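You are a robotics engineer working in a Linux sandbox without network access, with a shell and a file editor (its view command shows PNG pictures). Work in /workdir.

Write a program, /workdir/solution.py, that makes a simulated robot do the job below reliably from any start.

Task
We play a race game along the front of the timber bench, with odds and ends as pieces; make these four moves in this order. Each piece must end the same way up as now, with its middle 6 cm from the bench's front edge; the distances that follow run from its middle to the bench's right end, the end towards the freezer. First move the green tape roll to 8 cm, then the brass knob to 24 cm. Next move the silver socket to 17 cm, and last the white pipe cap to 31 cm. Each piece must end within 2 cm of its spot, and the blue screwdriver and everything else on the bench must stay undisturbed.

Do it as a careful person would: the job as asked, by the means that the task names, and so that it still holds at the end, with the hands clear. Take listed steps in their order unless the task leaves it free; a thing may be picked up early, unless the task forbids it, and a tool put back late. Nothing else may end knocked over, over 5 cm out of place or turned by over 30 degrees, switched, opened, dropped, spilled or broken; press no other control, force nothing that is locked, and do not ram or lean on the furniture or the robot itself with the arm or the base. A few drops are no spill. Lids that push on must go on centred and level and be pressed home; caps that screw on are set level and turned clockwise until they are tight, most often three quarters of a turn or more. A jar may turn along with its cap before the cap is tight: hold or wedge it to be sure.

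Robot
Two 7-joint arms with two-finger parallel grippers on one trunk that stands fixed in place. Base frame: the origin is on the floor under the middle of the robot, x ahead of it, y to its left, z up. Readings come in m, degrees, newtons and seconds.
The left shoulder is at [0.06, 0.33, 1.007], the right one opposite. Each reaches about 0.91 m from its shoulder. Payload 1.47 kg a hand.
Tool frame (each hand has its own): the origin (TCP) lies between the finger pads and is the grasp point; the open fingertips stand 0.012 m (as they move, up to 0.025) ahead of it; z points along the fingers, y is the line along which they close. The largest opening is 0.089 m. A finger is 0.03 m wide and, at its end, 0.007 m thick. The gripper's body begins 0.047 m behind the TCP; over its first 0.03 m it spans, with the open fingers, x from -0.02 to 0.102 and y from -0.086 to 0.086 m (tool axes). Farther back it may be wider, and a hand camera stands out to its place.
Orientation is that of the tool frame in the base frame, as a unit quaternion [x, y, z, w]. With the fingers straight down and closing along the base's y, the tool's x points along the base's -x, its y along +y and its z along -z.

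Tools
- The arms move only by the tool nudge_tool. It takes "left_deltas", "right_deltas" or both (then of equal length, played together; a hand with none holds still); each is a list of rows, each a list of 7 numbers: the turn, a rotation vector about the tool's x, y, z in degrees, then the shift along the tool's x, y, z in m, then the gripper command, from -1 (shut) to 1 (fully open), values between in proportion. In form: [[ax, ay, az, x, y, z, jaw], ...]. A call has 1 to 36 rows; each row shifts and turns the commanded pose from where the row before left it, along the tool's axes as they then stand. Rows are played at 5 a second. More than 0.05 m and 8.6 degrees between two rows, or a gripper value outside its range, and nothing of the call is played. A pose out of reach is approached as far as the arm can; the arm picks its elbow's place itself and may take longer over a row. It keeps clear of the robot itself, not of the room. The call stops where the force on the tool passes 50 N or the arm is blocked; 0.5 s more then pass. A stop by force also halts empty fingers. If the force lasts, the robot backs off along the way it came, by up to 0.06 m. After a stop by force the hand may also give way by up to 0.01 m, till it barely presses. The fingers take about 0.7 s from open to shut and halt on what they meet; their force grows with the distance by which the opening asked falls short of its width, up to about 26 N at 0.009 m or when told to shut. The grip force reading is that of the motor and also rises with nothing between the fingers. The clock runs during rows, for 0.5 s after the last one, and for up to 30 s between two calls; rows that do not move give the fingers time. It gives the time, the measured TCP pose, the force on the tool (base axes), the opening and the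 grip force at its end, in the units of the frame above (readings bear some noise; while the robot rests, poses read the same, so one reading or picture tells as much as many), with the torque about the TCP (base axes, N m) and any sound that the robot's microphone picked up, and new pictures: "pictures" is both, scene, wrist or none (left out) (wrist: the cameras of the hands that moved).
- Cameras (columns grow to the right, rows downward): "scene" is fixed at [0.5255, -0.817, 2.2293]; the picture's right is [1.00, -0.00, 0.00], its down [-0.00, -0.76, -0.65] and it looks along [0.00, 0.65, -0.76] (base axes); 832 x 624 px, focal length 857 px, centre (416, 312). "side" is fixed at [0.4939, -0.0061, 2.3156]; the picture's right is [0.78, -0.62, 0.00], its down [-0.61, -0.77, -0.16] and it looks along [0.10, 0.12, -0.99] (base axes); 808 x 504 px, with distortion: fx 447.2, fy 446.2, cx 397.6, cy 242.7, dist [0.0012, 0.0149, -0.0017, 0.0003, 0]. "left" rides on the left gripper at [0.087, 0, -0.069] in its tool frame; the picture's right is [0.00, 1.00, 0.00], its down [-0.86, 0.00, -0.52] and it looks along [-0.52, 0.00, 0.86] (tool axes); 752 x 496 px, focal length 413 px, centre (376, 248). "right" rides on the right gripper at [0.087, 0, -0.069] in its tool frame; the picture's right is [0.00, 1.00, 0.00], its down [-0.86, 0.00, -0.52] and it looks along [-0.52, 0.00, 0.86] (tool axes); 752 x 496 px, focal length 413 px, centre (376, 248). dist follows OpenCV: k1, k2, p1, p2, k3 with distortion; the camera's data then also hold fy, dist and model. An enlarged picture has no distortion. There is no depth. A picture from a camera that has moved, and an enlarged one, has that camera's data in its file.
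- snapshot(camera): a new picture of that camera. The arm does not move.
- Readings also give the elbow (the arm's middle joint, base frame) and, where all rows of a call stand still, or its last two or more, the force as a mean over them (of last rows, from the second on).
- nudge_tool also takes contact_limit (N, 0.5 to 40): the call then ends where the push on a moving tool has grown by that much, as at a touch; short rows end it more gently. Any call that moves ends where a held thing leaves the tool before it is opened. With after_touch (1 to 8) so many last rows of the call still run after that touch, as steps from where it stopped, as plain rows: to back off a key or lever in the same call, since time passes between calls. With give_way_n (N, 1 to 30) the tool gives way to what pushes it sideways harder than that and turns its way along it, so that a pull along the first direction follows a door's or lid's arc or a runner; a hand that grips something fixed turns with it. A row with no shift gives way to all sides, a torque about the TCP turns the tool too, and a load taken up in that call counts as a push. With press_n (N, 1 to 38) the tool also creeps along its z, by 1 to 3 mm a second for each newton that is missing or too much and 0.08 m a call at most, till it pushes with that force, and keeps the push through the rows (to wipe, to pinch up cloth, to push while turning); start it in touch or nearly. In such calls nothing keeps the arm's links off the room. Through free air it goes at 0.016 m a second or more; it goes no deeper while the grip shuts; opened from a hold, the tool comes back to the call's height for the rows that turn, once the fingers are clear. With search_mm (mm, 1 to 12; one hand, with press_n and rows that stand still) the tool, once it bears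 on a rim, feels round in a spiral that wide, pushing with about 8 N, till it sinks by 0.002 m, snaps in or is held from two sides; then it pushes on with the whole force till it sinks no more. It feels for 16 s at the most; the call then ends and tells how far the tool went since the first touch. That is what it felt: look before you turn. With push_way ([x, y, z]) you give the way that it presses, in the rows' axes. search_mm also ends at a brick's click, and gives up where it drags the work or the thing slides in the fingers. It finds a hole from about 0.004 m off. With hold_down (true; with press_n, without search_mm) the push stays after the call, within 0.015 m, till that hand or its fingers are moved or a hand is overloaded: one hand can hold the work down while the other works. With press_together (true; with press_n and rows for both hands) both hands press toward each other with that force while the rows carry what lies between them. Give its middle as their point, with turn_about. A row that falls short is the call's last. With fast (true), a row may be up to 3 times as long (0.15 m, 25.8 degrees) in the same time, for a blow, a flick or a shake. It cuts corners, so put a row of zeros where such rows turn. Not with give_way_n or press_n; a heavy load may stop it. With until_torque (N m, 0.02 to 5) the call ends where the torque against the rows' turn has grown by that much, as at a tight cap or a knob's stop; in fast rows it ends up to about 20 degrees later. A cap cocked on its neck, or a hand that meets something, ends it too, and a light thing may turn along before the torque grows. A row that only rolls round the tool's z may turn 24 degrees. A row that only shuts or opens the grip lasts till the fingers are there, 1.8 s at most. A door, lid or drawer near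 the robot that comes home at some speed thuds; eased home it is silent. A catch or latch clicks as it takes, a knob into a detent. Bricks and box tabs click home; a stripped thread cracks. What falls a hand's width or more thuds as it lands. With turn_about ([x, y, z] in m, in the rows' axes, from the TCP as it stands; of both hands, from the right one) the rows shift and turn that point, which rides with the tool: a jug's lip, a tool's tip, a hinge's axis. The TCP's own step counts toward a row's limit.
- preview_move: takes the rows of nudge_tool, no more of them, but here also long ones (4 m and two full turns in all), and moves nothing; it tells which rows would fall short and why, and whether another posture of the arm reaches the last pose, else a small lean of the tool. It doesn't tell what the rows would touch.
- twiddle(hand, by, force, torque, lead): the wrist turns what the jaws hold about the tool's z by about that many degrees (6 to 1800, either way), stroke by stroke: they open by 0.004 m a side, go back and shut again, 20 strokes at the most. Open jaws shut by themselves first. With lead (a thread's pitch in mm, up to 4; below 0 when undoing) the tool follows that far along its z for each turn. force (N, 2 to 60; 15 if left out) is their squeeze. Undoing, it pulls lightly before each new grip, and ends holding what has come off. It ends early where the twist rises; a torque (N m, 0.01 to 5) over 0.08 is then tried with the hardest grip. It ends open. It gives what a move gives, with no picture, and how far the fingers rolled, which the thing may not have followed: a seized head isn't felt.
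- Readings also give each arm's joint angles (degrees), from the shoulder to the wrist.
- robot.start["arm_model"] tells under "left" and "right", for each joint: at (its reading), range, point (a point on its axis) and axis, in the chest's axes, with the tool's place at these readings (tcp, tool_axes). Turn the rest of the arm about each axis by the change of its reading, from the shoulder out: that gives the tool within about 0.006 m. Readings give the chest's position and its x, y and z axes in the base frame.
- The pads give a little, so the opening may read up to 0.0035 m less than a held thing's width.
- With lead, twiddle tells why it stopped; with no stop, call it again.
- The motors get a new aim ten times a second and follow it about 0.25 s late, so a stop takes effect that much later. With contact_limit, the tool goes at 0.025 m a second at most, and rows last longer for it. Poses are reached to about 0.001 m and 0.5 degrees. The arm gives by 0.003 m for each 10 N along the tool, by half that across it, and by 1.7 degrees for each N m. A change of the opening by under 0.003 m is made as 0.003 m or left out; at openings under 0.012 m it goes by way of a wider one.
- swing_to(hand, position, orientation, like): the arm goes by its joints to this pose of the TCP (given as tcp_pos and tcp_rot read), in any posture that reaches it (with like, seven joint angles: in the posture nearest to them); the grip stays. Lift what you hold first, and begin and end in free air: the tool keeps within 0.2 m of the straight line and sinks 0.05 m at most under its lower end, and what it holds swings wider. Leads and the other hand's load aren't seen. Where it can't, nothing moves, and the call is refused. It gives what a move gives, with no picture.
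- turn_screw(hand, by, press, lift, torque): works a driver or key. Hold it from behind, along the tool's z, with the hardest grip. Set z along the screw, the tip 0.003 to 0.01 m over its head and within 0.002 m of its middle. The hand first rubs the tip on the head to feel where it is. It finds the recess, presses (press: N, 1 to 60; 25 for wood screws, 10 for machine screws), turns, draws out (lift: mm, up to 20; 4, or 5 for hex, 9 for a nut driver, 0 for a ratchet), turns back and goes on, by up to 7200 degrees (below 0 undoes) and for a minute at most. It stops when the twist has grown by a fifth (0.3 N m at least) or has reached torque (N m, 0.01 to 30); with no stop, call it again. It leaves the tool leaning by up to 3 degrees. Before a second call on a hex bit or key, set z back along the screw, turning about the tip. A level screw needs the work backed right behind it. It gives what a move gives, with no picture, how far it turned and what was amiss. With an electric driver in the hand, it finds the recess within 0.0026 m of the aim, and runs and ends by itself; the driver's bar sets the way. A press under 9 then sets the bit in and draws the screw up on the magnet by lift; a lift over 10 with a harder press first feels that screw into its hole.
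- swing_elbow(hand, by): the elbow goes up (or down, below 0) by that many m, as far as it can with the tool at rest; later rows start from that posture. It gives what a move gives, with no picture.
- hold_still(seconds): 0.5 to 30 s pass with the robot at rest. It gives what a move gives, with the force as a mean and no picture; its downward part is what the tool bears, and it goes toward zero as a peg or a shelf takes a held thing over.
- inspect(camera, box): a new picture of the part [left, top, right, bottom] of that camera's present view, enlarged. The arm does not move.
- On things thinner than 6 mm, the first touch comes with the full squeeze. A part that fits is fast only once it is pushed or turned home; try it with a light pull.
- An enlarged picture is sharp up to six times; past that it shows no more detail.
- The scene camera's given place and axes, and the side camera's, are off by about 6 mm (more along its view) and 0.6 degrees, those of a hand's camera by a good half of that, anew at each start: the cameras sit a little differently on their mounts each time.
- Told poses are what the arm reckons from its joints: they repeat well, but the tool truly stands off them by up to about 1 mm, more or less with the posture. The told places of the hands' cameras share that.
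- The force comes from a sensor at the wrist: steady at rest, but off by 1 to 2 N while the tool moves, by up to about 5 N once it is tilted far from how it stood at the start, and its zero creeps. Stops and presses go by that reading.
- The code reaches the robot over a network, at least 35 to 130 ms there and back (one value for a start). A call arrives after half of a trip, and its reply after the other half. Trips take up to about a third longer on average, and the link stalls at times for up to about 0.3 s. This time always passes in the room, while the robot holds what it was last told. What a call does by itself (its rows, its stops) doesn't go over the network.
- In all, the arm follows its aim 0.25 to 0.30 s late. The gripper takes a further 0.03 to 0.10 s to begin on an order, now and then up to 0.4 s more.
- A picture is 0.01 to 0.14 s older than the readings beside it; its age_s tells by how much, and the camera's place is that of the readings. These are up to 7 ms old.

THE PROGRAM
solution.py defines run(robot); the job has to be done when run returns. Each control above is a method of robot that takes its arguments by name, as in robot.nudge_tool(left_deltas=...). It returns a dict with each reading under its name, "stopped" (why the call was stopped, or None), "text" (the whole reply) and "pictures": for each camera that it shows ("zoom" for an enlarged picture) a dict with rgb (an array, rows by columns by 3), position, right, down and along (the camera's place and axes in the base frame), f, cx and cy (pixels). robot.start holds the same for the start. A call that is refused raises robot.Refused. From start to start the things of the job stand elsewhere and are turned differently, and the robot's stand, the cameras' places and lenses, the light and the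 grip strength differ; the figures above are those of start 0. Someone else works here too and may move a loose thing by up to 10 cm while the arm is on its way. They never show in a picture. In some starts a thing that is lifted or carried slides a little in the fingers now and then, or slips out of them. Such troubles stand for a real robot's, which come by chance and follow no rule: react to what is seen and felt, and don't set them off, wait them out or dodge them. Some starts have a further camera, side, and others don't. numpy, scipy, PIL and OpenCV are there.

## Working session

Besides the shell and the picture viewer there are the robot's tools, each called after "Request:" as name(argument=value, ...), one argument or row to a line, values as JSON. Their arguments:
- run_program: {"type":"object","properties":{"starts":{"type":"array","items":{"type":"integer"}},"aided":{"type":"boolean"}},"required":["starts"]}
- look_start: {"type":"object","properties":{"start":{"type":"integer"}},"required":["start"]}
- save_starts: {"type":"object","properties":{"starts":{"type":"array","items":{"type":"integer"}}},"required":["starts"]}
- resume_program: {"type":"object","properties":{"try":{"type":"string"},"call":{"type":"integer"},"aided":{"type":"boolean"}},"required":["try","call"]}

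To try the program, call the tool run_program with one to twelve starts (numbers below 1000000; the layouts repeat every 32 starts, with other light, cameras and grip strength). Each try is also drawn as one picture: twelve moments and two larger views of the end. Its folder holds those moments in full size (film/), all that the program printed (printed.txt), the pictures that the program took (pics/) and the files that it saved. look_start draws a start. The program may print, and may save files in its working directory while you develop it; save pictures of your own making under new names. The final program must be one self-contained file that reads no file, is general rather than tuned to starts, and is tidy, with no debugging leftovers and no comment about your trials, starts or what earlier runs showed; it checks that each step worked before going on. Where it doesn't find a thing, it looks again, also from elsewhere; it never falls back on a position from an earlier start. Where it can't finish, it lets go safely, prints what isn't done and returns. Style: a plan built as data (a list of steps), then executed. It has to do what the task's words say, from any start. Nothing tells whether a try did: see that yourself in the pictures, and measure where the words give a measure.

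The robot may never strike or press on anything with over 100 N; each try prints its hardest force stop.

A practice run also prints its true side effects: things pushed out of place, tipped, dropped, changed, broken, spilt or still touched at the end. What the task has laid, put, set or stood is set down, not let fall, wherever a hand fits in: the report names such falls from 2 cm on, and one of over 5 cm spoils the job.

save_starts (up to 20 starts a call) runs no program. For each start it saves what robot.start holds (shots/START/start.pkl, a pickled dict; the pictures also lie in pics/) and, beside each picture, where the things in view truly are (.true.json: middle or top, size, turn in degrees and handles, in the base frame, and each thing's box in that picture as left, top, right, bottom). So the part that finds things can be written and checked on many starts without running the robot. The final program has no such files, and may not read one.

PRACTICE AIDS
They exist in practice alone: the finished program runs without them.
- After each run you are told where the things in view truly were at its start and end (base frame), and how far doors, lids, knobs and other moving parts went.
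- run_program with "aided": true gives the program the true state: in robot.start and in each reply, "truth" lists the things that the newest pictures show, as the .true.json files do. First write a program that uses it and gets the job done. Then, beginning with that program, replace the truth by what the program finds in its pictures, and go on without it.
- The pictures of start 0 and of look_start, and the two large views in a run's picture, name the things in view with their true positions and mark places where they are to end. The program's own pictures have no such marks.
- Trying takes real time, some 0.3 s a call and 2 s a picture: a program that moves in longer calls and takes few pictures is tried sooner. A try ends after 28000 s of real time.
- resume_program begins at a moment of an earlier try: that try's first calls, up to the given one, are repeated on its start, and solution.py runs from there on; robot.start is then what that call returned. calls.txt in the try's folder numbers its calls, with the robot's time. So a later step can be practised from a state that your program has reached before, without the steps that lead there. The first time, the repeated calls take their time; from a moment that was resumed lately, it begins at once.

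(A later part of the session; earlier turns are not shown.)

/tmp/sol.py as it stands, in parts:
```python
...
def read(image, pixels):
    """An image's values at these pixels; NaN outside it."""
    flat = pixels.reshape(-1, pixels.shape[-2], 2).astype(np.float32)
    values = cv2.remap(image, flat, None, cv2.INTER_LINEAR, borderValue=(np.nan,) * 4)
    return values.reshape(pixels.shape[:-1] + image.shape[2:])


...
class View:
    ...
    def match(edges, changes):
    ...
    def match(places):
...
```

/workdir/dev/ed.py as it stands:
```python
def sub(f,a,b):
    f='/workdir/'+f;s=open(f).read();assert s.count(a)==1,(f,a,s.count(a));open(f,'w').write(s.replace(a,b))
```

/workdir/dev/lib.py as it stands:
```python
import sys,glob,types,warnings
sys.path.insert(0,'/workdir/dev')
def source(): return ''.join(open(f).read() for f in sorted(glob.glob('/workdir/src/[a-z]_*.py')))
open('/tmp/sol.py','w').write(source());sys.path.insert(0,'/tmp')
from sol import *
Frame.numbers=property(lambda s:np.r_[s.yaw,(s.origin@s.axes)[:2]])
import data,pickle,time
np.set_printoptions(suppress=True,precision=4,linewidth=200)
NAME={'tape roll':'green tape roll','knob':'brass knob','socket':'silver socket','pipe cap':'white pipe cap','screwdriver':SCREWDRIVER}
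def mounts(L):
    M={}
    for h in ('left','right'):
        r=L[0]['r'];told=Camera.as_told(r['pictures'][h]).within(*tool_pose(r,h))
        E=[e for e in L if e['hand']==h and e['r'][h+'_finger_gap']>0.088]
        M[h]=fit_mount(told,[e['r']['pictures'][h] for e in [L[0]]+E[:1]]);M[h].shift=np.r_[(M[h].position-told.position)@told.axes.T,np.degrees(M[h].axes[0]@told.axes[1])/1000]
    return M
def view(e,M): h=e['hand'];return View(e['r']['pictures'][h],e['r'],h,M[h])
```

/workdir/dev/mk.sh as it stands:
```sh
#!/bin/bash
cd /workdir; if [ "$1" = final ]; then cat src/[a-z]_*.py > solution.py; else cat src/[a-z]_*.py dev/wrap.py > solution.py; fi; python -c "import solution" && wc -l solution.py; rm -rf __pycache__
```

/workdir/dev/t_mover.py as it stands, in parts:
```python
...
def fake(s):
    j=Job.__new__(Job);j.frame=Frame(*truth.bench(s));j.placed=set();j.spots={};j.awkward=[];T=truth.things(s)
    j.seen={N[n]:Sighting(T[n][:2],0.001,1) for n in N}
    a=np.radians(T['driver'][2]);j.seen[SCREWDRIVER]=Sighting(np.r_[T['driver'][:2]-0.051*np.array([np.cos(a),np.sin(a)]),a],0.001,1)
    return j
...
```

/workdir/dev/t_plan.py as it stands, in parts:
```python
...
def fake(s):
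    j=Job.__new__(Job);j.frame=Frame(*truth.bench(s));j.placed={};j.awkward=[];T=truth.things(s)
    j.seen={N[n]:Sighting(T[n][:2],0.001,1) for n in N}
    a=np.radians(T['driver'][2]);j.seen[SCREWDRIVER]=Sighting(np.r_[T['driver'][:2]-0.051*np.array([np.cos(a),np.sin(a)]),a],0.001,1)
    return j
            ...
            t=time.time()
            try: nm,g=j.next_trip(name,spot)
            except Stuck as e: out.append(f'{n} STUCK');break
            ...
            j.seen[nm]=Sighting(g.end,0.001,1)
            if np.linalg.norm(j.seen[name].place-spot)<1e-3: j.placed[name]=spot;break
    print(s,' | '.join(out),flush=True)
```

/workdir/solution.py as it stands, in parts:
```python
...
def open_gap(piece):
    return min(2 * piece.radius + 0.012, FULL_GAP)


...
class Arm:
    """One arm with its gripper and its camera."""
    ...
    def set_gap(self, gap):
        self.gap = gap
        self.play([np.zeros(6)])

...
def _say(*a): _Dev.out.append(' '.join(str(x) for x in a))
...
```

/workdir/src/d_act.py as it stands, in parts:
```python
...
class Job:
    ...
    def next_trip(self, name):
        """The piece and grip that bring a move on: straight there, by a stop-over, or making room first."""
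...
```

Request:
run_program(
  starts=[210,211,212,213,214,215,216,217,218,219,223,231],
  aided=true,
)

```text
start 210: the program ran to its end; ended at 153 s after 67 calls; force stops 0; side effects: none; picture: runs/016_start210/film.png
truly, at the start (base frame, m): tape roll middle [0.679, -0.141, 1.08], turned 34.0 degrees; cabinet knob middle [0.647, -0.038, 1.083], turned -124.0 degrees; socket middle [0.663, 0.084, 1.085], turned -79.0 degrees; pipe cap middle [0.693, 0.222, 1.081], turned -150.0 degrees; screwdriver middle [0.63, 0.237, 1.085], turned -90.0 degrees
truly, at the end (base frame, m): tape roll middle [0.64, -0.31, 1.08], turned 18.0 degrees; cabinet knob middle [0.642, -0.151, 1.083], turned -128.0 degrees; socket middle [0.642, -0.221, 1.085], turned -91.0 degrees; pipe cap middle [0.643, -0.079, 1.081], turned -157.0 degrees; screwdriver middle [0.63, 0.237, 1.085], turned -90.0 degrees; screwdriver middle [0.61, 0.5, 1.085], turned -90.0 degrees
truly, parts that move: black chest second drawer slides from 0 (shut) to 213 (open) mm: 0 at the start, 0 to 0 on the way, 0 at the end; black chest third drawer slides from 0 (shut) to 213 (open) mm: 0 at the start, 0 to 0 on the way, 0 at the end; black chest bottom drawer slides from 0 (shut) to 213 (open) mm: 0 at the start, 0 to 0 on the way, 0 at the end; black chest fourth drawer slides from 0 (shut) to 213 (open) mm: 0 at the start, 0 to 0 on the way, 0 at the end; black chest top drawer slides from 0 (shut) to 213 (open) mm: 0 at the start, 0 to 0 on the way, 0 at the end
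All four pieces stand on their spots.
calls 67 clock 152.6 cpu 26 stops 1 awk 0 frame 0.2 [ 0.5798 -0.3931]

start 211: the program ran to its end; ended at 138 s after 65 calls; force stops 0; side effects: none; picture: runs/016_start211/film.png
truly, at the start (base frame, m): tape roll middle [0.57, -0.174, 1.08], turned -56.0 degrees; cabinet knob middle [0.566, 0.006, 1.083], turned -144.0 degrees; socket middle [0.635, 0.019, 1.085], turned 28.0 degrees; pipe cap middle [0.628, 0.076, 1.081], turned -15.0 degrees; screwdriver middle [0.585, 0.247, 1.085], turned -127.0 degrees; black chest second drawer middle [0.746, 0.01, 1.22], slid to 0.0 (shut 0.0, open 0.213); black chest third drawer middle [0.748, 0.01, 1.305], slid to 0.0 (shut 0.0, open 0.213); screwdriver middle [0.789, -0.26, 1.297], turned 0.0 degrees
truly, at the end (base frame, m): tape roll middle [0.59, -0.36, 1.08], turned -71.0 degrees; cabinet knob middle [0.592, -0.2, 1.083], turned -144.0 degrees; socket middle [0.592, -0.27, 1.085], turned 4.0 degrees; pipe cap middle [0.593, -0.13, 1.081], turned -24.0 degrees; screwdriver middle [0.585, 0.247, 1.085], turned -127.0 degrees; screwdriver middle [0.56, 0.45, 1.085], turned -90.0 degrees; hardware pack middle [0.67, 0.45, 1.125], turned -76.0 degrees
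truly, parts that move: black chest second drawer slides from 0 (shut) to 213 (open) mm: 0 at the start, 0 to 0 on the way, 0 at the end; black chest third drawer slides from 0 (shut) to 213 (open) mm: 0 at the start, 0 to 0 on the way, 0 at the end; black chest bottom drawer slides from 0 (shut) to 213 (open) mm: 0 at the start, 0 to 0 on the way, 0 at the end; black chest fourth drawer slides from 0 (shut) to 213 (open) mm: 0 at the start, 0 to 0 on the way, 0 at the end; black chest top drawer slides from 0 (shut) to 213 (open) mm: 0 at the start, 0 to 0 on the way, 0 at the end
All four pieces stand on their spots.
calls 65 clock 137.6 cpu 26 stops 0 awk 0 frame 0.03 [ 0.5304 -0.4407]

start 212: the program ran to its end; ended at 122 s after 62 calls; force stops 0; side effects: none; picture: runs/016_start212/film.png
truly, at the start (base frame, m): tape roll middle [0.617, -0.135, 1.08], turned -4.0 degrees; cabinet knob middle [0.581, -0.013, 1.083], turned -11.0 degrees; socket middle [0.65, -0.04, 1.085], turned 76.0 degrees; pipe cap middle [0.564, 0.045, 1.081], turned -80.0 degrees; screwdriver middle [0.584, 0.199, 1.085], turned 107.0 degrees; black chest second drawer middle [0.746, 0.06, 1.22], slid to 0.0 (shut 0.0, open 0.213); black chest third drawer middle [0.748, 0.06, 1.305], slid to 0.0 (shut 0.0, open 0.213); screwdriver middle [0.789, -0.21, 1.297], turned 0.0 degrees; black chest bottom drawer middle [0.745, 0.06, 1.126], slid to 0.0 (shut 0.0, open 0.213)
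truly, at the end (base frame, m): tape roll middle [0.589, -0.309, 1.08], turned -14.0 degrees; cabinet knob middle [0.59, -0.149, 1.083], turned 5.0 degrees; socket middle [0.591, -0.219, 1.085], turned 71.0 degrees; pipe cap middle [0.592, -0.08, 1.081], turned -79.0 degrees; screwdriver middle [0.584, 0.199, 1.085], turned 107.0 degrees; screwdriver middle [0.56, 0.5, 1.085], turned -90.0 degrees; hardware pack middle [0.67, 0.5, 1.125], turned -76.0 degrees
truly, parts that move: black chest second drawer slides from 0 (shut) to 213 (open) mm: 0 at the start, 0 to 0 on the way, 0 at the end; black chest third drawer slides from 0 (shut) to 213 (open) mm: 0 at the start, 0 to 0 on the way, 0 at the end; black chest bottom drawer slides from 0 (shut) to 213 (open) mm: 0 at the start, 0 to 0 on the way, 0 at the end; black chest fourth drawer slides from 0 (shut) to 213 (open) mm: 0 at the start, 0 to 0 on the way, 0 at the end; black chest top drawer slides from 0 (shut) to 213 (open) mm: 0 at the start, 0 to 0 on the way, 0 at the end
All four pieces stand on their spots.
calls 62 clock 122.0 cpu 24 stops 0 awk 0 frame -0.1 [ 0.53   -0.3876]

start 213: the program ran to its end; ended at 174 s after 73 calls; force stops 0; side effects: none; picture: runs/016_start213/film.png
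truly, at the start (base frame, m): tape roll middle [0.625, -0.226, 1.08], turned 92.0 degrees; cabinet knob middle [0.618, -0.043, 1.083], turned 147.0 degrees; socket middle [0.609, 0.226, 1.085], turned 105.0 degrees; pipe cap middle [0.691, -0.048, 1.081], turned 116.0 degrees; screwdriver middle [0.665, 0.18, 1.085], turned -90.0 degrees
truly, at the end (base frame, m): tape roll middle [0.64, -0.31, 1.08], turned 78.0 degrees; cabinet knob middle [0.64, -0.151, 1.083], turned 147.0 degrees; socket middle [0.644, -0.22, 1.085], turned 78.0 degrees; pipe cap middle [0.642, -0.08, 1.081], turned 114.0 degrees; screwdriver middle [0.665, 0.18, 1.085], turned -90.0 degrees; screwdriver middle [0.61, 0.5, 1.085], turned -90.0 degrees
truly, parts that move: black chest second drawer slides from 0 (shut) to 213 (open) mm: 0 at the start, 0 to 0 on the way, 0 at the end; black chest bottom drawer slides from 0 (shut) to 213 (open) mm: 0 at the start, 0 to 0 on the way, 0 at the end; black chest third drawer slides from 0 (shut) to 213 (open) mm: 0 at the start, 0 to 0 on the way, 0 at the end; black chest fourth drawer slides from 0 (shut) to 213 (open) mm: 0 at the start, 0 to 0 on the way, 0 at the end; black chest top drawer slides from 0 (shut) to 213 (open) mm: 0 at the start, 0 to 0 on the way, 0 at the end
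All four pieces stand on their spots.
calls 73 clock 174.0 cpu 27 stops 0 awk 0 frame 0.2 [ 0.5799 -0.393 ]

start 214: the program ran to its end; ended at 142 s after 65 calls; force stops 0; side effects: none; picture: runs/016_start214/film.png
truly, at the start (base frame, m): tape roll middle [0.668, -0.091, 1.08], turned 124.0 degrees; cabinet knob middle [0.662, 0.008, 1.083], turned -83.0 degrees; socket middle [0.628, 0.127, 1.085], turned 98.0 degrees; pipe cap middle [0.688, 0.24, 1.081], turned 84.0 degrees; screwdriver middle [0.63, 0.292, 1.085], turned -90.0 degrees
truly, at the end (base frame, m): tape roll middle [0.64, -0.26, 1.08], turned 114.0 degrees; cabinet knob middle [0.642, -0.1, 1.083], turned -82.0 degrees; socket middle [0.639, -0.169, 1.085], turned 82.0 degrees; pipe cap middle [0.638, -0.028, 1.081], turned 83.0 degrees; screwdriver middle [0.63, 0.292, 1.085], turned -90.0 degrees; screwdriver middle [0.61, 0.55, 1.085], turned -90.0 degrees
truly, parts that move: black chest second drawer slides from 0 (shut) to 213 (open) mm: 0 at the start, 0 to 0 on the way, 0 at the end; black chest third drawer slides from 0 (shut) to 213 (open) mm: 0 at the start, 0 to 0 on the way, 0 at the end; black chest bottom drawer slides from 0 (shut) to 213 (open) mm: 0 at the start, 0 to 0 on the way, 0 at the end; black chest fourth drawer slides from 0 (shut) to 213 (open) mm: 0 at the start, 0 to 0 on the way, 0 at the end; black chest top drawer slides from 0 (shut) to 213 (open) mm: 0 at the start, 0 to 0 on the way, 0 at the end
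All four pieces stand on their spots.
calls 65 clock 141.7 cpu 25 stops 0 awk 0 frame 0.03 [ 0.5795 -0.3399]

start 215: the program ran to its end; ended at 144 s after 67 calls; force stops 0; side effects: none; picture: runs/016_start215/film.png
truly, at the start (base frame, m): tape roll middle [0.627, -0.09, 1.08], turned -24.0 degrees; cabinet knob middle [0.64, 0.01, 1.083], turned 68.0 degrees; socket middle [0.615, 0.106, 1.085], turned -21.0 degrees; pipe cap middle [0.579, 0.019, 1.081], turned -20.0 degrees; screwdriver middle [0.58, 0.261, 1.085], turned -90.0 degrees; black chest second drawer middle [0.746, 0.06, 1.22], slid to 0.0 (shut 0.0, open 0.213); black chest third drawer middle [0.748, 0.06, 1.305], slid to 0.0 (shut 0.0, open 0.213)
truly, at the end (base frame, m): tape roll middle [0.59, -0.311, 1.08], turned -39.0 degrees; cabinet knob middle [0.592, -0.152, 1.083], turned 72.0 degrees; socket middle [0.592, -0.22, 1.085], turned -41.0 degrees; pipe cap middle [0.592, -0.081, 1.081], turned -20.0 degrees; screwdriver middle [0.58, 0.261, 1.085], turned -90.0 degrees; screwdriver middle [0.56, 0.5, 1.085], turned -90.0 degrees; hardware pack middle [0.67, 0.5, 1.125], turned -76.0 degrees
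truly, parts that move: black chest second drawer slides from 0 (shut) to 213 (open) mm: 0 at the start, 0 to 0 on the way, 0 at the end; black chest third drawer slides from 0 (shut) to 213 (open) mm: 0 at the start, 0 to 0 on the way, 0 at the end; black chest bottom drawer slides from 0 (shut) to 213 (open) mm: 0 at the start, 0 to 0 on the way, 0 at the end; black chest fourth drawer slides from 0 (shut) to 213 (open) mm: 0 at the start, 0 to 0 on the way, 0 at the end; black chest top drawer slides from 0 (shut) to 213 (open) mm: 0 at the start, 0 to 0 on the way, 0 at the end
All four pieces stand on their spots.
calls 67 clock 144.4 cpu 25 stops 0 awk 0 frame 0.27 [ 0.5305 -0.3934]

start 216: the program ran to its end; ended at 149 s after 68 calls; force stops 0; side effects: none; picture: runs/016_start216/film.png
truly, at the start (base frame, m): tape roll middle [0.63, -0.073, 1.079], turned -166.0 degrees; cabinet knob middle [0.669, 0.033, 1.083], turned -17.0 degrees; socket middle [0.649, 0.142, 1.085], turned -85.0 degrees; pipe cap middle [0.698, 0.263, 1.081], turned -106.0 degrees; screwdriver middle [0.63, 0.323, 1.085], turned -90.0 degrees
truly, at the end (base frame, m): tape roll middle [0.642, -0.258, 1.08], turned -174.0 degrees; cabinet knob middle [0.643, -0.099, 1.083], turned -33.0 degrees; socket middle [0.641, -0.169, 1.085], turned -101.0 degrees; pipe cap middle [0.641, -0.028, 1.081], turned -107.0 degrees; screwdriver middle [0.63, 0.323, 1.085], turned -90.0 degrees; screwdriver middle [0.61, 0.55, 1.085], turned -90.0 degrees
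truly, parts that move: black chest second drawer slides from 0 (shut) to 213 (open) mm: 0 at the start, 0 to 0 on the way, 0 at the end; black chest third drawer slides from 0 (shut) to 213 (open) mm: 0 at the start, 0 to 0 on the way, 0 at the end; black chest bottom drawer slides from 0 (shut) to 213 (open) mm: 0 at the start, 0 to 0 on the way, 0 at the end; black chest fourth drawer slides from 0 (shut) to 213 (open) mm: 0 at the start, 0 to 0 on the way, 0 at the end; black chest top drawer slides from 0 (shut) to 213 (open) mm: 0 at the start, 0 to 0 on the way, 0 at the end
All four pieces stand on their spots.
calls 68 clock 149.3 cpu 27 stops 0 awk 0 frame -0.26 [ 0.5793 -0.3354]

start 217: the program ran to its end; ended at 133 s after 64 calls; force stops 0; side effects: none; picture: runs/016_start217/film.png
truly, at the start (base frame, m): tape roll middle [0.618, -0.121, 1.08], turned 139.0 degrees; cabinet knob middle [0.56, 0.045, 1.083], turned -156.0 degrees; socket middle [0.646, 0.036, 1.085], turned 110.0 degrees; pipe cap middle [0.58, 0.137, 1.081], turned 158.0 degrees; screwdriver middle [0.572, 0.317, 1.085], turned -86.0 degrees; black chest second drawer middle [0.746, 0.11, 1.22], slid to 0.0 (shut 0.0, open 0.213); black chest third drawer middle [0.748, 0.11, 1.305], slid to 0.0 (shut 0.0, open 0.213)
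truly, at the end (base frame, m): tape roll middle [0.588, -0.261, 1.08], turned 130.0 degrees; cabinet knob middle [0.59, -0.1, 1.083], turned -157.0 degrees; socket middle [0.589, -0.172, 1.085], turned 110.0 degrees; pipe cap middle [0.589, -0.03, 1.081], turned 158.0 degrees; screwdriver middle [0.572, 0.317, 1.085], turned -86.0 degrees; screwdriver middle [0.56, 0.55, 1.085], turned -90.0 degrees; hardware pack middle [0.67, 0.55, 1.125], turned -76.0 degrees
truly, parts that move: black chest second drawer slides from 0 (shut) to 213 (open) mm: 0 at the start, 0 to 0 on the way, 0 at the end; black chest third drawer slides from 0 (shut) to 213 (open) mm: 0 at the start, 0 to 0 on the way, 0 at the end; black chest bottom drawer slides from 0 (shut) to 213 (open) mm: 0 at the start, 0 to 0 on the way, 0 at the end; black chest fourth drawer slides from 0 (shut) to 213 (open) mm: 0 at the start, 0 to 0 on the way, 0 at the end; black chest top drawer slides from 0 (shut) to 213 (open) mm: 0 at the start, 0 to 0 on the way, 0 at the end
All four pieces stand on their spots.
calls 64 clock 133.0 cpu 24 stops 0 awk 0 frame -0.13 [ 0.5282 -0.3387]

start 218: the program ran to its end; ended at 125 s after 61 calls; force stops 0; side effects: none; picture: runs/016_start218/film.png
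truly, at the start (base frame, m): tape roll middle [0.504, 0.422, 1.08], turned 138.0 degrees; cabinet knob middle [0.401, 0.47, 1.083], turned -172.0 degrees; socket middle [0.309, 0.535, 1.085], turned 54.0 degrees; pipe cap middle [0.426, 0.552, 1.081], turned -88.0 degrees; screwdriver middle [0.218, 0.633, 1.085], turned 128.0 degrees
truly, at the end (base frame, m): tape roll middle [0.638, 0.271, 1.08], turned 141.0 degrees; cabinet knob middle [0.523, 0.383, 1.083], turned -173.0 degrees; socket middle [0.574, 0.334, 1.085], turned -4.0 degrees; pipe cap middle [0.477, 0.435, 1.081], turned -88.0 degrees; screwdriver middle [0.218, 0.633, 1.085], turned 128.0 degrees; black chest second drawer middle [0.485, 0.641, 1.22], slid to 0.0 (shut 0.0, open 0.213); black chest third drawer middle [0.486, 0.642, 1.305], slid to 0.0 (shut 0.0, open 0.213); black chest bottom drawer middle [0.484, 0.64, 1.126], slid to 0.0 (shut 0.0, open 0.213); black chest fourth drawer middle [0.489, 0.645, 1.377], slid to 0.0 (shut 0.0, open 0.213); black chest top drawer middle [0.489, 0.645, 1.436], slid to 0.0 (shut 0.0, open 0.213)
truly, parts that move: black chest second drawer slides from 0 (shut) to 213 (open) mm: 0 at the start, 0 to 0 on the way, 0 at the end; black chest third drawer slides from 0 (shut) to 213 (open) mm: 0 at the start, 0 to 0 on the way, 0 at the end; black chest bottom drawer slides from 0 (shut) to 213 (open) mm: 0 at the start, 0 to 0 on the way, 0 at the end; black chest fourth drawer slides from 0 (shut) to 213 (open) mm: 0 at the start, 0 to 0 on the way, 0 at the end; black chest top drawer slides from 0 (shut) to 213 (open) mm: 0 at the start, 0 to 0 on the way, 0 at the end
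All four pieces stand on their spots.
calls 61 clock 124.6 cpu 24 stops 0 awk 0 frame 45.33 [ 0.5786 -0.3407]

start 219: the program ran to its end; ended at 144 s after 68 calls; force stops 0; side effects: none; picture: runs/016_start219/film.png
truly, at the start (base frame, m): tape roll middle [0.71, -0.234, 1.08], turned 53.0 degrees; cabinet knob middle [0.65, -0.093, 1.083], turned 137.0 degrees; socket middle [0.734, -0.026, 1.085], turned -95.0 degrees; pipe cap middle [0.647, 0.176, 1.081], turned 0.0 degrees; screwdriver middle [0.737, 0.185, 1.085], turned -82.0 degrees
truly, at the end (base frame, m): tape roll middle [0.69, -0.311, 1.08], turned 43.0 degrees; cabinet knob middle [0.692, -0.151, 1.083], turned 148.0 degrees; socket middle [0.69, -0.221, 1.085], turned -105.0 degrees; pipe cap middle [0.692, -0.082, 1.081], turned -23.0 degrees; screwdriver middle [0.737, 0.185, 1.085], turned -82.0 degrees; screwdriver middle [0.66, 0.5, 1.085], turned -90.0 degrees
truly, parts that move: black chest second drawer slides from 0 (shut) to 213 (open) mm: 0 at the start, 0 to 0 on the way, 0 at the end; black chest third drawer slides from 0 (shut) to 213 (open) mm: 0 at the start, 0 to 0 on the way, 0 at the end; black chest bottom drawer slides from 0 (shut) to 213 (open) mm: 0 at the start, 0 to 0 on the way, 0 at the end; black chest fourth drawer slides from 0 (shut) to 213 (open) mm: 0 at the start, 0 to 0 on the way, 0 at the end; black chest top drawer slides from 0 (shut) to 213 (open) mm: 0 at the start, 0 to 0 on the way, 0 at the end
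All four pieces stand on their spots.
calls 68 clock 144.3 cpu 26 stops 0 awk 0 frame -0.01 [ 0.6306 -0.391 ]

start 223: the program ran to its end; ended at 134 s after 63 calls; force stops 0; side effects: none; picture: runs/016_start223/film.png
truly, at the start (base frame, m): tape roll middle [0.401, -0.59, 1.08], turned -164.0 degrees; cabinet knob middle [0.484, -0.47, 1.083], turned -112.0 degrees; socket middle [0.546, -0.39, 1.085], turned 179.0 degrees; pipe cap middle [0.793, -0.254, 1.081], turned 167.0 degrees; screwdriver middle [0.664, -0.297, 1.085], turned -135.0 degrees
truly, at the end (base frame, m): tape roll middle [0.304, -0.672, 1.08], turned 179.0 degrees; cabinet knob middle [0.419, -0.559, 1.083], turned -118.0 degrees; socket middle [0.369, -0.608, 1.085], turned 169.0 degrees; pipe cap middle [0.47, -0.511, 1.081], turned 158.0 degrees; screwdriver middle [0.664, -0.297, 1.085], turned -135.0 degrees; black chest second drawer middle [0.676, -0.52, 1.22], slid to 0.0 (shut 0.0, open 0.213); black chest third drawer middle [0.677, -0.521, 1.305], slid to 0.0 (shut 0.0, open 0.213); black chest bottom drawer middle [0.676, -0.52, 1.126], slid to 0.0 (shut 0.0, open 0.213); black chest fourth drawer middle [0.68, -0.524, 1.377], slid to 0.0 (shut 0.0, open 0.213)
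truly, parts that move: black chest second drawer slides from 0 (shut) to 213 (open) mm: 0 at the start, 0 to 0 on the way, 0 at the end; black chest third drawer slides from 0 (shut) to 213 (open) mm: 0 at the start, 0 to 0 on the way, 0 at the end; black chest bottom drawer slides from 0 (shut) to 213 (open) mm: 0 at the start, 0 to 0 on the way, 0 at the end; black chest fourth drawer slides from 0 (shut) to 213 (open) mm: 0 at the start, 0 to 0 on the way, 0 at the end; black chest top drawer slides from 0 (shut) to 213 (open) mm: 0 at the start, 0 to 0 on the way, 0 at the end
All four pieces stand on their spots.
calls 63 clock 134.0 cpu 25 stops 0 awk 0 frame -44.88 [ 0.6289 -0.3397]

start 231: the program ran to its end; ended at 138 s after 67 calls; force stops 0; side effects: none; picture: runs/016_start231/film.png
truly, at the start (base frame, m): tape roll middle [0.542, 0.419, 1.08], turned 146.0 degrees; cabinet knob middle [0.354, 0.486, 1.083], turned -133.0 degrees; socket middle [0.35, 0.585, 1.085], turned 111.0 degrees; pipe cap middle [0.433, 0.542, 1.081], turned -149.0 degrees; screwdriver middle [0.225, 0.666, 1.085], turned -45.0 degrees; black chest third drawer middle [0.486, 0.642, 1.305], slid to 0.0 (shut 0.0, open 0.213); black chest second drawer middle [0.485, 0.641, 1.22], slid to 0.0 (shut 0.0, open 0.213); black chest fourth drawer middle [0.489, 0.644, 1.377], slid to 0.0 (shut 0.0, open 0.213); black chest bottom drawer middle [0.485, 0.64, 1.126], slid to 0.0 (shut 0.0, open 0.213); black chest top drawer middle [0.489, 0.645, 1.436], slid to 0.0 (shut 0.0, open 0.213); screwdriver middle [0.706, 0.48, 1.297], turned 45.0 degrees; work glove middle [0.443, 0.825, 1.496], turned -45.0 degrees; work glove middle [0.443, 0.827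, 1.523], turned -42.0 degrees; hardware pack middle [0.697, 0.52, 1.55], turned -45.0 degrees
truly, at the end (base frame, m): tape roll middle [0.634, 0.269, 1.08], turned 145.0 degrees; cabinet knob middle [0.521, 0.382, 1.083], turned -128.0 degrees; socket middle [0.572, 0.333, 1.085], turned 101.0 degrees; pipe cap middle [0.474, 0.433, 1.081], turned -150.0 degrees; screwdriver middle [0.225, 0.666, 1.085], turned -45.0 degrees; black chest second drawer middle [0.485, 0.641, 1.22], slid to 0.0 (shut 0.0, open 0.213); black chest third drawer middle [0.486, 0.642, 1.305], slid to 0.0 (shut 0.0, open 0.213); black chest bottom drawer middle [0.485, 0.64, 1.126], slid to 0.0 (shut 0.0, open 0.213); black chest fourth drawer middle [0.489, 0.644, 1.377], slid to 0.0 (shut 0.0, open 0.213); black chest top drawer middle [0.489, 0.645, 1.436], slid to 0.0 (shut 0.0, open 0.213); screwdriver middle [0.706, 0.48, 1.297], turned 45.0 degrees
truly, parts that move: black chest third drawer slides from 0 (shut) to 213 (open) mm: 0 at the start, 0 to 0 on the way, 0 at the end; black chest second drawer slides from 0 (shut) to 213 (open) mm: 0 at the start, 0 to 0 on the way, 0 at the end; black chest fourth drawer slides from 0 (shut) to 213 (open) mm: 0 at the start, 0 to 0 on the way, 0 at the end; black chest bottom drawer slides from 0 (shut) to 213 (open) mm: 0 at the start, 0 to 0 on the way, 0 at the end; black chest top drawer slides from 0 (shut) to 213 (open) mm: 0 at the start, 0 to 0 on the way, 0 at the end
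All four pieces stand on their spots.
calls 67 clock 138.0 cpu 26 stops 0 awk 0 frame 45.01 [ 0.5784 -0.3384]
```

```bash
cd /workdir; python dev/digest.py 016 | cut -c1-170; grep -h "TRIP" runs/016_start213/dev.txt | cut -c1-150
```

```text
016_start210 snaps 18 j7min -167.0 err {'roll': 1.5, 'knob': 3.7, 'socket': 2.2, 'cap': 2.1, 'driver': 1.9}
     #26 bring/travel knob [0.067, 0.353, 0.013]->[0.038, 0.404, 0.014] tilt 0
     #26 bring/travel knob [0.038, 0.404, 0.014]->[0.035, 0.41, 0.013] tilt 0
     #47 carry/lower STOP the force on the tool changed by as much at [0.055, 0.17, 0.044] gap 0.0344 F[-2.0, -1.0, 2.0]
016_start211 snaps 18 j7min -170.0 err {'roll': 1.3, 'knob': 1.2, 'socket': 1.4, 'cap': 1.9, 'driver': 1.0}
     #38 bring/travel socket [0.105, 0.459, 0.015]->[0.054, 0.474, 0.015] tilt 0
016_start212 snaps 17 j7min -167.0 err {'roll': 1.8, 'socket': 2.0, 'knob': 1.8, 'cap': 2.7, 'driver': 3.5}
016_start213 snaps 19 j7min -175.0 err {'roll': 2.6, 'cap': 2.2, 'knob': 5.1, 'socket': 4.2, 'driver': 2.1}
     #16 bring/travel roll [0.044, 0.165, 0.01]->[0.045, 0.222, 0.01] tilt 0
     #18 bring/travel roll [0.045, 0.224, 0.01]->[0.046, 0.245, 0.01] tilt 0
016_start214 snaps 17 j7min -166.0 err {'roll': 1.3, 'knob': 2.0, 'socket': 1.8, 'cap': 2.0, 'driver': 0.7}
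016_start215 snaps 18 j7min -170.0 err {'roll': 2.7, 'knob': 2.7, 'socket': 2.3, 'cap': 1.7, 'driver': 0.8}
     #30 snap move/settle/attempt/look_for/search/view_of/picture
016_start216 snaps 19 j7min -172.0 err {'roll': 6.8, 'knob': 3.6, 'socket': 3.2, 'cap': 4.8, 'driver': 0.6}
     #14 bring/travel roll [0.051, 0.265, 0.009]->[0.051, 0.205, 0.01] tilt 0
     #14 bring/travel roll [0.051, 0.205, 0.01]->[0.051, 0.199, 0.01] tilt 0
     #16 bring/travel roll [0.051, 0.199, 0.01]->[0.051, 0.192, 0.01] tilt 0
016_start217 snaps 17 j7min -168.0 err {'roll': 2.3, 'socket': 3.3, 'knob': 2.8, 'cap': 3.1, 'driver': 1.5}
016_start218 snaps 17 j7min -133.0 err {'roll': 3.2, 'knob': 3.8, 'socket': 4.8, 'cap': 6.9, 'driver': 3.7}
016_start219 snaps 19 j7min -176.0 err {'roll': 2.1, 'knob': 2.4, 'socket': 3.9, 'cap': 2.7, 'driver': 1.7}
     #26 bring/travel knob [0.019, 0.298, 0.013]->[0.047, 0.349, 0.014] tilt 0
     #26 bring/travel knob [0.047, 0.349, 0.014]->[0.049, 0.353, 0.014] tilt 0
     #28 bring/travel knob [0.049, 0.353, 0.014]->[0.063, 0.378, 0.013] tilt 0
016_start223 snaps 18 j7min -169.0 err {'roll': 2.2, 'knob': 5.3, 'socket': 2.6, 'cap': 4.3, 'driver': 1.9}
     #51 snap move/settle/attempt/look_for/search/view_of/picture
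016_start231 snaps 19 j7min -132.0 err {'roll': 2.5, 'knob': 22.1, 'socket': 3.5, 'cap': 4.5, 'driver': 2.4}
     #26 bring/travel knob [0.016, 0.432, 0.013]->[0.04, 0.377, 0.014] tilt 0
     #26 bring/travel knob [0.04, 0.377, 0.014]->[0.048, 0.359, 0.014] tilt 0
     #27 snap see knob q0.77 err -9.8 19.8
     #28 bring/travel knob [0.048, 0.359, 0.014]->[0.05, 0.356, 0.013] tilt 0
   TRIP green tape roll right c0.1 [0.045 0.164] [0.06 0.08] [ 0.048  0.164  0.022 25.    -5.   ] [  0.063   0.079   0.022  25.    -15.   ]
   TRIP green tape roll right c0.1 [0.045 0.164] [0.06 0.08] [ 0.048  0.163  0.022 25.    -5.   ] [  0.063   0.079   0.022  25.    -15.   ]
   TRIP green tape roll right c0.1 [0.045 0.221] [0.06 0.08] [ 0.048  0.221  0.022 25.     0.   ] [  0.063   0.079   0.022  25.    -15.   ]
   TRIP green tape roll right c0.1 [0.046 0.245] [0.06 0.08] [ 0.049  0.245  0.022 25.     0.   ] [  0.063   0.079   0.022  25.    -15.   ]
   TRIP brass knob right c0.0 [0.037 0.348] [0.06 0.24] [ 0.036  0.348  0.031 25.     0.   ] [ 0.059  0.24   0.031 25.     0.   ]
   TRIP brass knob right c0.0 [0.038 0.348] [0.06 0.24] [ 0.037  0.348  0.031 25.     0.   ] [ 0.059  0.24   0.031 25.     0.   ]
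   TRIP silver socket right c2.1 [0.029 0.616] [0.06 0.17] [ 0.019  0.612  0.03  45.    22.   ] [ 0.049  0.171  0.03  45.    -5.   ]
   TRIP silver socket right c2.1 [0.029 0.616] [0.06 0.17] [ 0.019  0.612  0.03  45.    22.   ] [ 0.049  0.171  0.03  45.    -5.   ]
   TRIP white pipe cap left c1.8 [0.111 0.342] [0.06 0.31] [ 0.103  0.342  0.03  40.     0.   ] [ 0.052  0.31   0.03  40.     0.   ]
   TRIP white pipe cap right c0.9 [0.109 0.342] [0.06 0.31] [ 0.103  0.342  0.031 35.     0.   ] [ 0.054  0.31   0.031 35.     0.   ]
```

View /workdir/runs/016_start213/film.png

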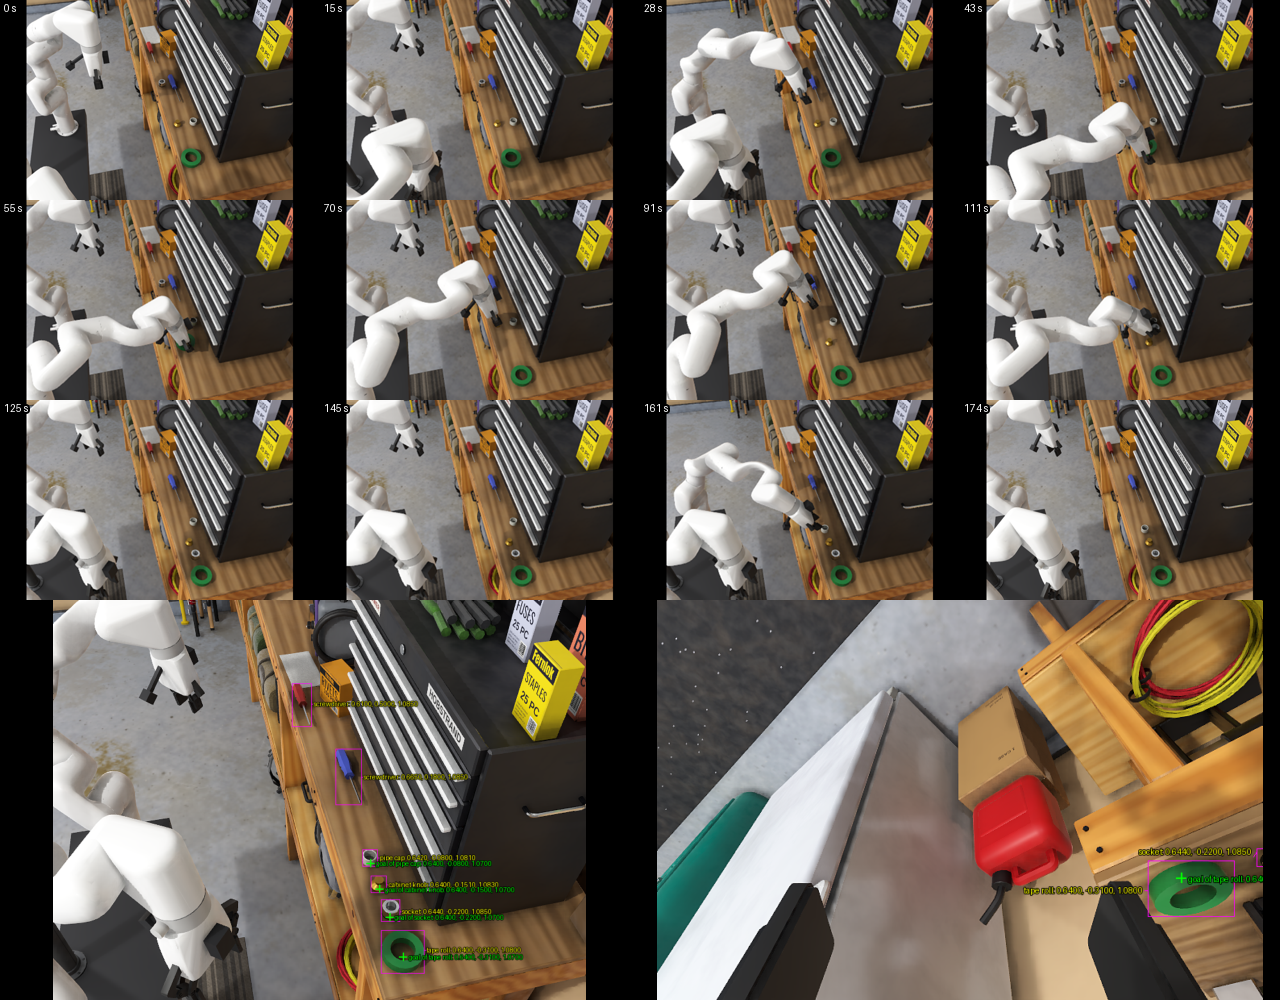

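```bash
cd /workdir; cat > dev/t_slide.py <<'EOF'
import glob,re,numpy as np
def vec(s): return np.array([float(x) for x in s.split()])
H={'roll':0.0095,'knob':0.0135,'socket':0.015,'cap':0.011};n=0
for f in sorted(glob.glob('/workdir/runs/01[0-9]*/dev.txt')):
    if '011_start26' in f: continue
    L=open(f).read().split('\n');pos={}
    for i,l in enumerate(L):
        m=re.match(r'(\d+) \d+s \w \w+ (\S+) (\d+) \[(.*?)\].*gap (\S+)',l)
        if m and m[2].endswith('take/set_gap'): h0=vec(m[4])[2];lean=vec(m[4])[3]
        if m and m[2].endswith('attempt/carry'):
            last=i;p=vec(m[4])
            if 'attempt/carry ' in ' '.join(x.split(' [')[0]+' ' for x in L[i+1:i+4]): continue
            t=[re.match(r' +TRUTH (.*?) \[(.*?)\] -> \[(.*?)\] tilt (\S+)',x) for x in L[i+1:i+3]];t=[x for x in t if x]
            if not t: continue
            k=t[0][1].split()[-1];n+=1
            if k not in H: continue
            lift=vec(t[0][3])[2]-H[k];slide=(p[2]-h0)-lift
            if slide>0.003 or float(t[0][4])>3: print(f.split('/')[-2],m[1],k,f'lean {lean:.0f} hand lift {1000*(p[2]-h0):.0f} piece lift {lift*1000:.0f} tilt {t[0][4]} gap {m[5]}')
print(n,'carries')
EOF
python dev/t_slide.py; cd dev; python - <<'EOF'
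import sys;sys.path.insert(0,'.')
from ed import sub
sub('dev/t_plan.py',"j.placed={};","j.placed=set();j.spots={};")
sub('dev/t_plan.py',"nm,g=j.next_trip(name,spot)","j.spots[name]=spot;nm,g=j.next_trip(name)")
sub('dev/t_plan.py',"j.placed[name]=spot;break","break")
EOF
python t_plan.py | sed 's/ t[0-9.]*+[0-9.]*//g; s/ y[-0-9]*\/[-0-9]*//g; s/ sb[0-9]*//g'
```

```text
010_start6 35 roll lean 30 hand lift 17 piece lift 16 tilt 25 gap 0.08
011_start20 43 socket lean 25 hand lift 12 piece lift 0 tilt 1 gap 0.0331
011_start37 57 cap lean 35 hand lift 11 piece lift 0 tilt 0 gap 0.0296
011_start40 44 socket lean 40 hand lift 11 piece lift 0 tilt 0 gap 0.034
011_start46 31 knob lean 25 hand lift 13 piece lift 1 tilt 0 gap 0.0256
011_start46 43 socket lean 35 hand lift 13 piece lift 0 tilt 0 gap 0.0331
012_start63 19 roll lean 25 hand lift 12 piece lift 1 tilt 0 gap 0.0788
012_start63 31 knob lean 25 hand lift 13 piece lift 1 tilt 0 gap 0.0252
012_start63 55 cap lean 45 hand lift 13 piece lift 0 tilt 0 gap 0.0295
013_start113 59 cap lean 35 hand lift 13 piece lift 0 tilt 0 gap 0.03
013_start114 46 socket lean 35 hand lift 11 piece lift 0 tilt 1 gap 0.0339
013_start114 59 cap lean 40 hand lift 10 piece lift 0 tilt 0 gap 0.0296
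013_start117 46 socket lean 45 hand lift 13 piece lift 0 tilt 0 gap 0.0331
013_start118 44 socket lean 35 hand lift 11 piece lift 0 tilt 1 gap 0.0338
013_start120 31 knob lean 30 hand lift 12 piece lift -1 tilt 0 gap 0.0243
014_start200 46 socket lean 40 hand lift 10 piece lift 0 tilt 0 gap 0.0341
014_start202 59 cap lean 30 hand lift 12 piece lift 1 tilt 0 gap 0.0296
014_start206 19 roll lean 25 hand lift 14 piece lift 1 tilt 0 gap 0.0781
014_start206 57 cap lean 25 hand lift 13 piece lift 1 tilt 0 gap 0.0295
014_start209 59 cap lean 35 hand lift 12 piece lift 0 tilt 0 gap 0.0299
016_start210 46 socket lean 35 hand lift 13 piece lift 0 tilt 0 gap 0.0344
016_start211 46 socket lean 25 hand lift 13 piece lift 0 tilt 0 gap 0.0333
016_start214 44 socket lean 35 hand lift 13 piece lift 0 tilt 0 gap 0.034
016_start216 35 knob lean 30 hand lift 13 piece lift 1 tilt 0 gap 0.0241
204 carries
0 roll r c0 l25 lift12 | knob r c0 l30 lift12 | socket r c3 l35 lift12 | cap l c1 l35 lift12
1 roll r c0 l25 lift12 | knob r c0 l25 lift12 | socket l c1 l40 lift34 | cap l c3 l30 lift12
2 roll r c0 l25 lift12 | knob r c0 l25 lift12 | socket r c2 l35 lift12 | cap l c1 l40 lift12
3 roll r c0 l25 lift12 | knob r c0 l25 lift12 | socket r c3 l35 lift12 | cap l c0 l30 lift12
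4 roll r c0 l25 lift12 | knob r c0 l30 lift12 | socket l c7 l50 lift34 | cap l c1 l35 lift12
5 roll r c0 l25 lift12 | knob r c0 l25 lift12 | socket r c0 l25 lift12 | cap l c3 l35 lift12
6 roll r c1 l30 lift12 | knob r c2 l40 lift12 | socket r c0 l30 lift12 | cap l c0 l30 lift12
7 roll l c0 l25 lift12 | knob l c0 l25 lift12 | socket l c0 l25 lift12 | cap l c1 l35 lift12
8 roll r c0 l25 lift12 | knob r c0 l25 lift12 | socket r c1 l40 lift12 | cap l c2 l40 lift12
9 roll r c0 l25 lift12 | knob r c0 l25 lift12 | socket l c4 l40 lift23 | cap l c1 l35 lift12
10 roll r c0 l30 lift23 | knob r c0 l20 lift12 | socket l c3 l45 lift34 | cap l c0 l30 lift12
11 roll r c0 l25 lift12 | knob r c0 l25 lift12 | socket r c1 l35 lift12 | cap l c3 l45 lift12
12 roll l c0 l25 lift45 | knob l c0 l25 lift12 | socket l c3 l40 lift12 | cap l c0 l25 lift12
13 roll r c1 l30 lift12 | knob l c1 l40 lift12 | socket r c1 l35 lift12 | cap l c0 l35 lift12
14 roll r c0 l25 lift12 | knob r c0 l25 lift12 | socket r c1 l35 lift12 | cap l c0 l25 lift12
15 roll r c0 l25 lift12 | knob r c1 l35 lift12 | socket r c2 l45 lift23 | cap l c0 l35 lift12
16 roll r c0 l25 lift12 | knob r c0 l25 lift12 | socket r c0 l30 lift12 | cap l c5 l50 lift12
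17 roll r c0 l25 lift12 | knob r c0 l30 lift12 | socket r c1 l40 lift12 | cap l c1 l35 lift12
18 roll r c0 l25 lift12 | knob r c0 l25 lift12 | socket r c1 l35 lift12 | cap l c3 l45 lift12
19 roll r c0 l25 lift12 | knob r c0 l25 lift12 | socket r c3 l40 lift12 | cap r c0 l30 lift12
20 roll r c0 l25 lift12 | knob r c0 l25 lift12 | socket r c3 l25 lift12 | cap r c0 l25 lift12
21 roll r c0 l25 lift12 | knob r c0 l25 lift12 | socket r c2 l45 lift23 | cap l c2 l40 lift12
22 roll r c0 l25 lift12 | knob r c0 l30 lift12 | socket r c1 l35 lift12 | cap l c1 l35 lift12
23 roll r c0 l25 lift12 | knob r c1 l40 lift12 | socket r c0 l30 lift12 | cap r c0 l25 lift12
24 roll r c0 l25 lift12 | knob r c0 l30 lift12 | socket r c1 l40 lift12 | cap l c3 l30 lift12
25 roll r c0 l25 lift12 | knob r c0 l25 lift12 | socket r c3 l30 lift12 | cap l c0 l25 lift12
26 roll l c0 l25 lift12 | knob l c0 l25 lift12 | socket l c6 l50 lift23 | cap l c2 l40 lift12
27 roll r c0 l25 lift12 | knob r c0 l25 lift12 | socket r c1 l35 lift12 | cap l c1 l35 lift12
28 roll r c0 l25 lift12 | knob r c0 l25 lift12 | socket r c2 l45 lift12 | cap r c0 l25 lift12
29 roll r c0 l25 lift12 | knob r c0 l25 lift12 | socket r c1 l35 lift12 | cap l c0 l30 lift12
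30 roll r c1 l35 lift12 | knob r c0 l25 lift12 | socket r c0 l25 lift12 | cap l c0 l30 lift12
31 roll r c0 l25 lift12 | knob r c0 l25 lift12 | socket r c0 l25 lift12 | cap r c3 l45 lift12
```

```bash
cd /workdir; dev/mk.sh; cat >> solution.py <<'EOF'

# ================= DEV: lose the piece once, at the highest part of its carry
_lost=set()
_go=Arm.go
def _lossy_go(s,frame,path,step,**o):
    if s.holding and len(path)>5 and step==0.015 and s.holding.radius+s.holding.height not in _lost:
        _lost.add(s.holding.radius+s.holding.height)
        h=np.array([p[2] for p in path]);top=np.flatnonzero(h>h.max()-0.001);k=top[len(top)//2]
        _go(s,frame,path[:k+1],step);gap=s.gap
        s.set_gap(open_gap(s.holding));_say('   LOST at',path[k].round(3));s.set_gap(gap)
        return False
    return _go(s,frame,path,step,**o)
Arm.go=_lossy_go
EOF
```

```text
1012 solution.py
```

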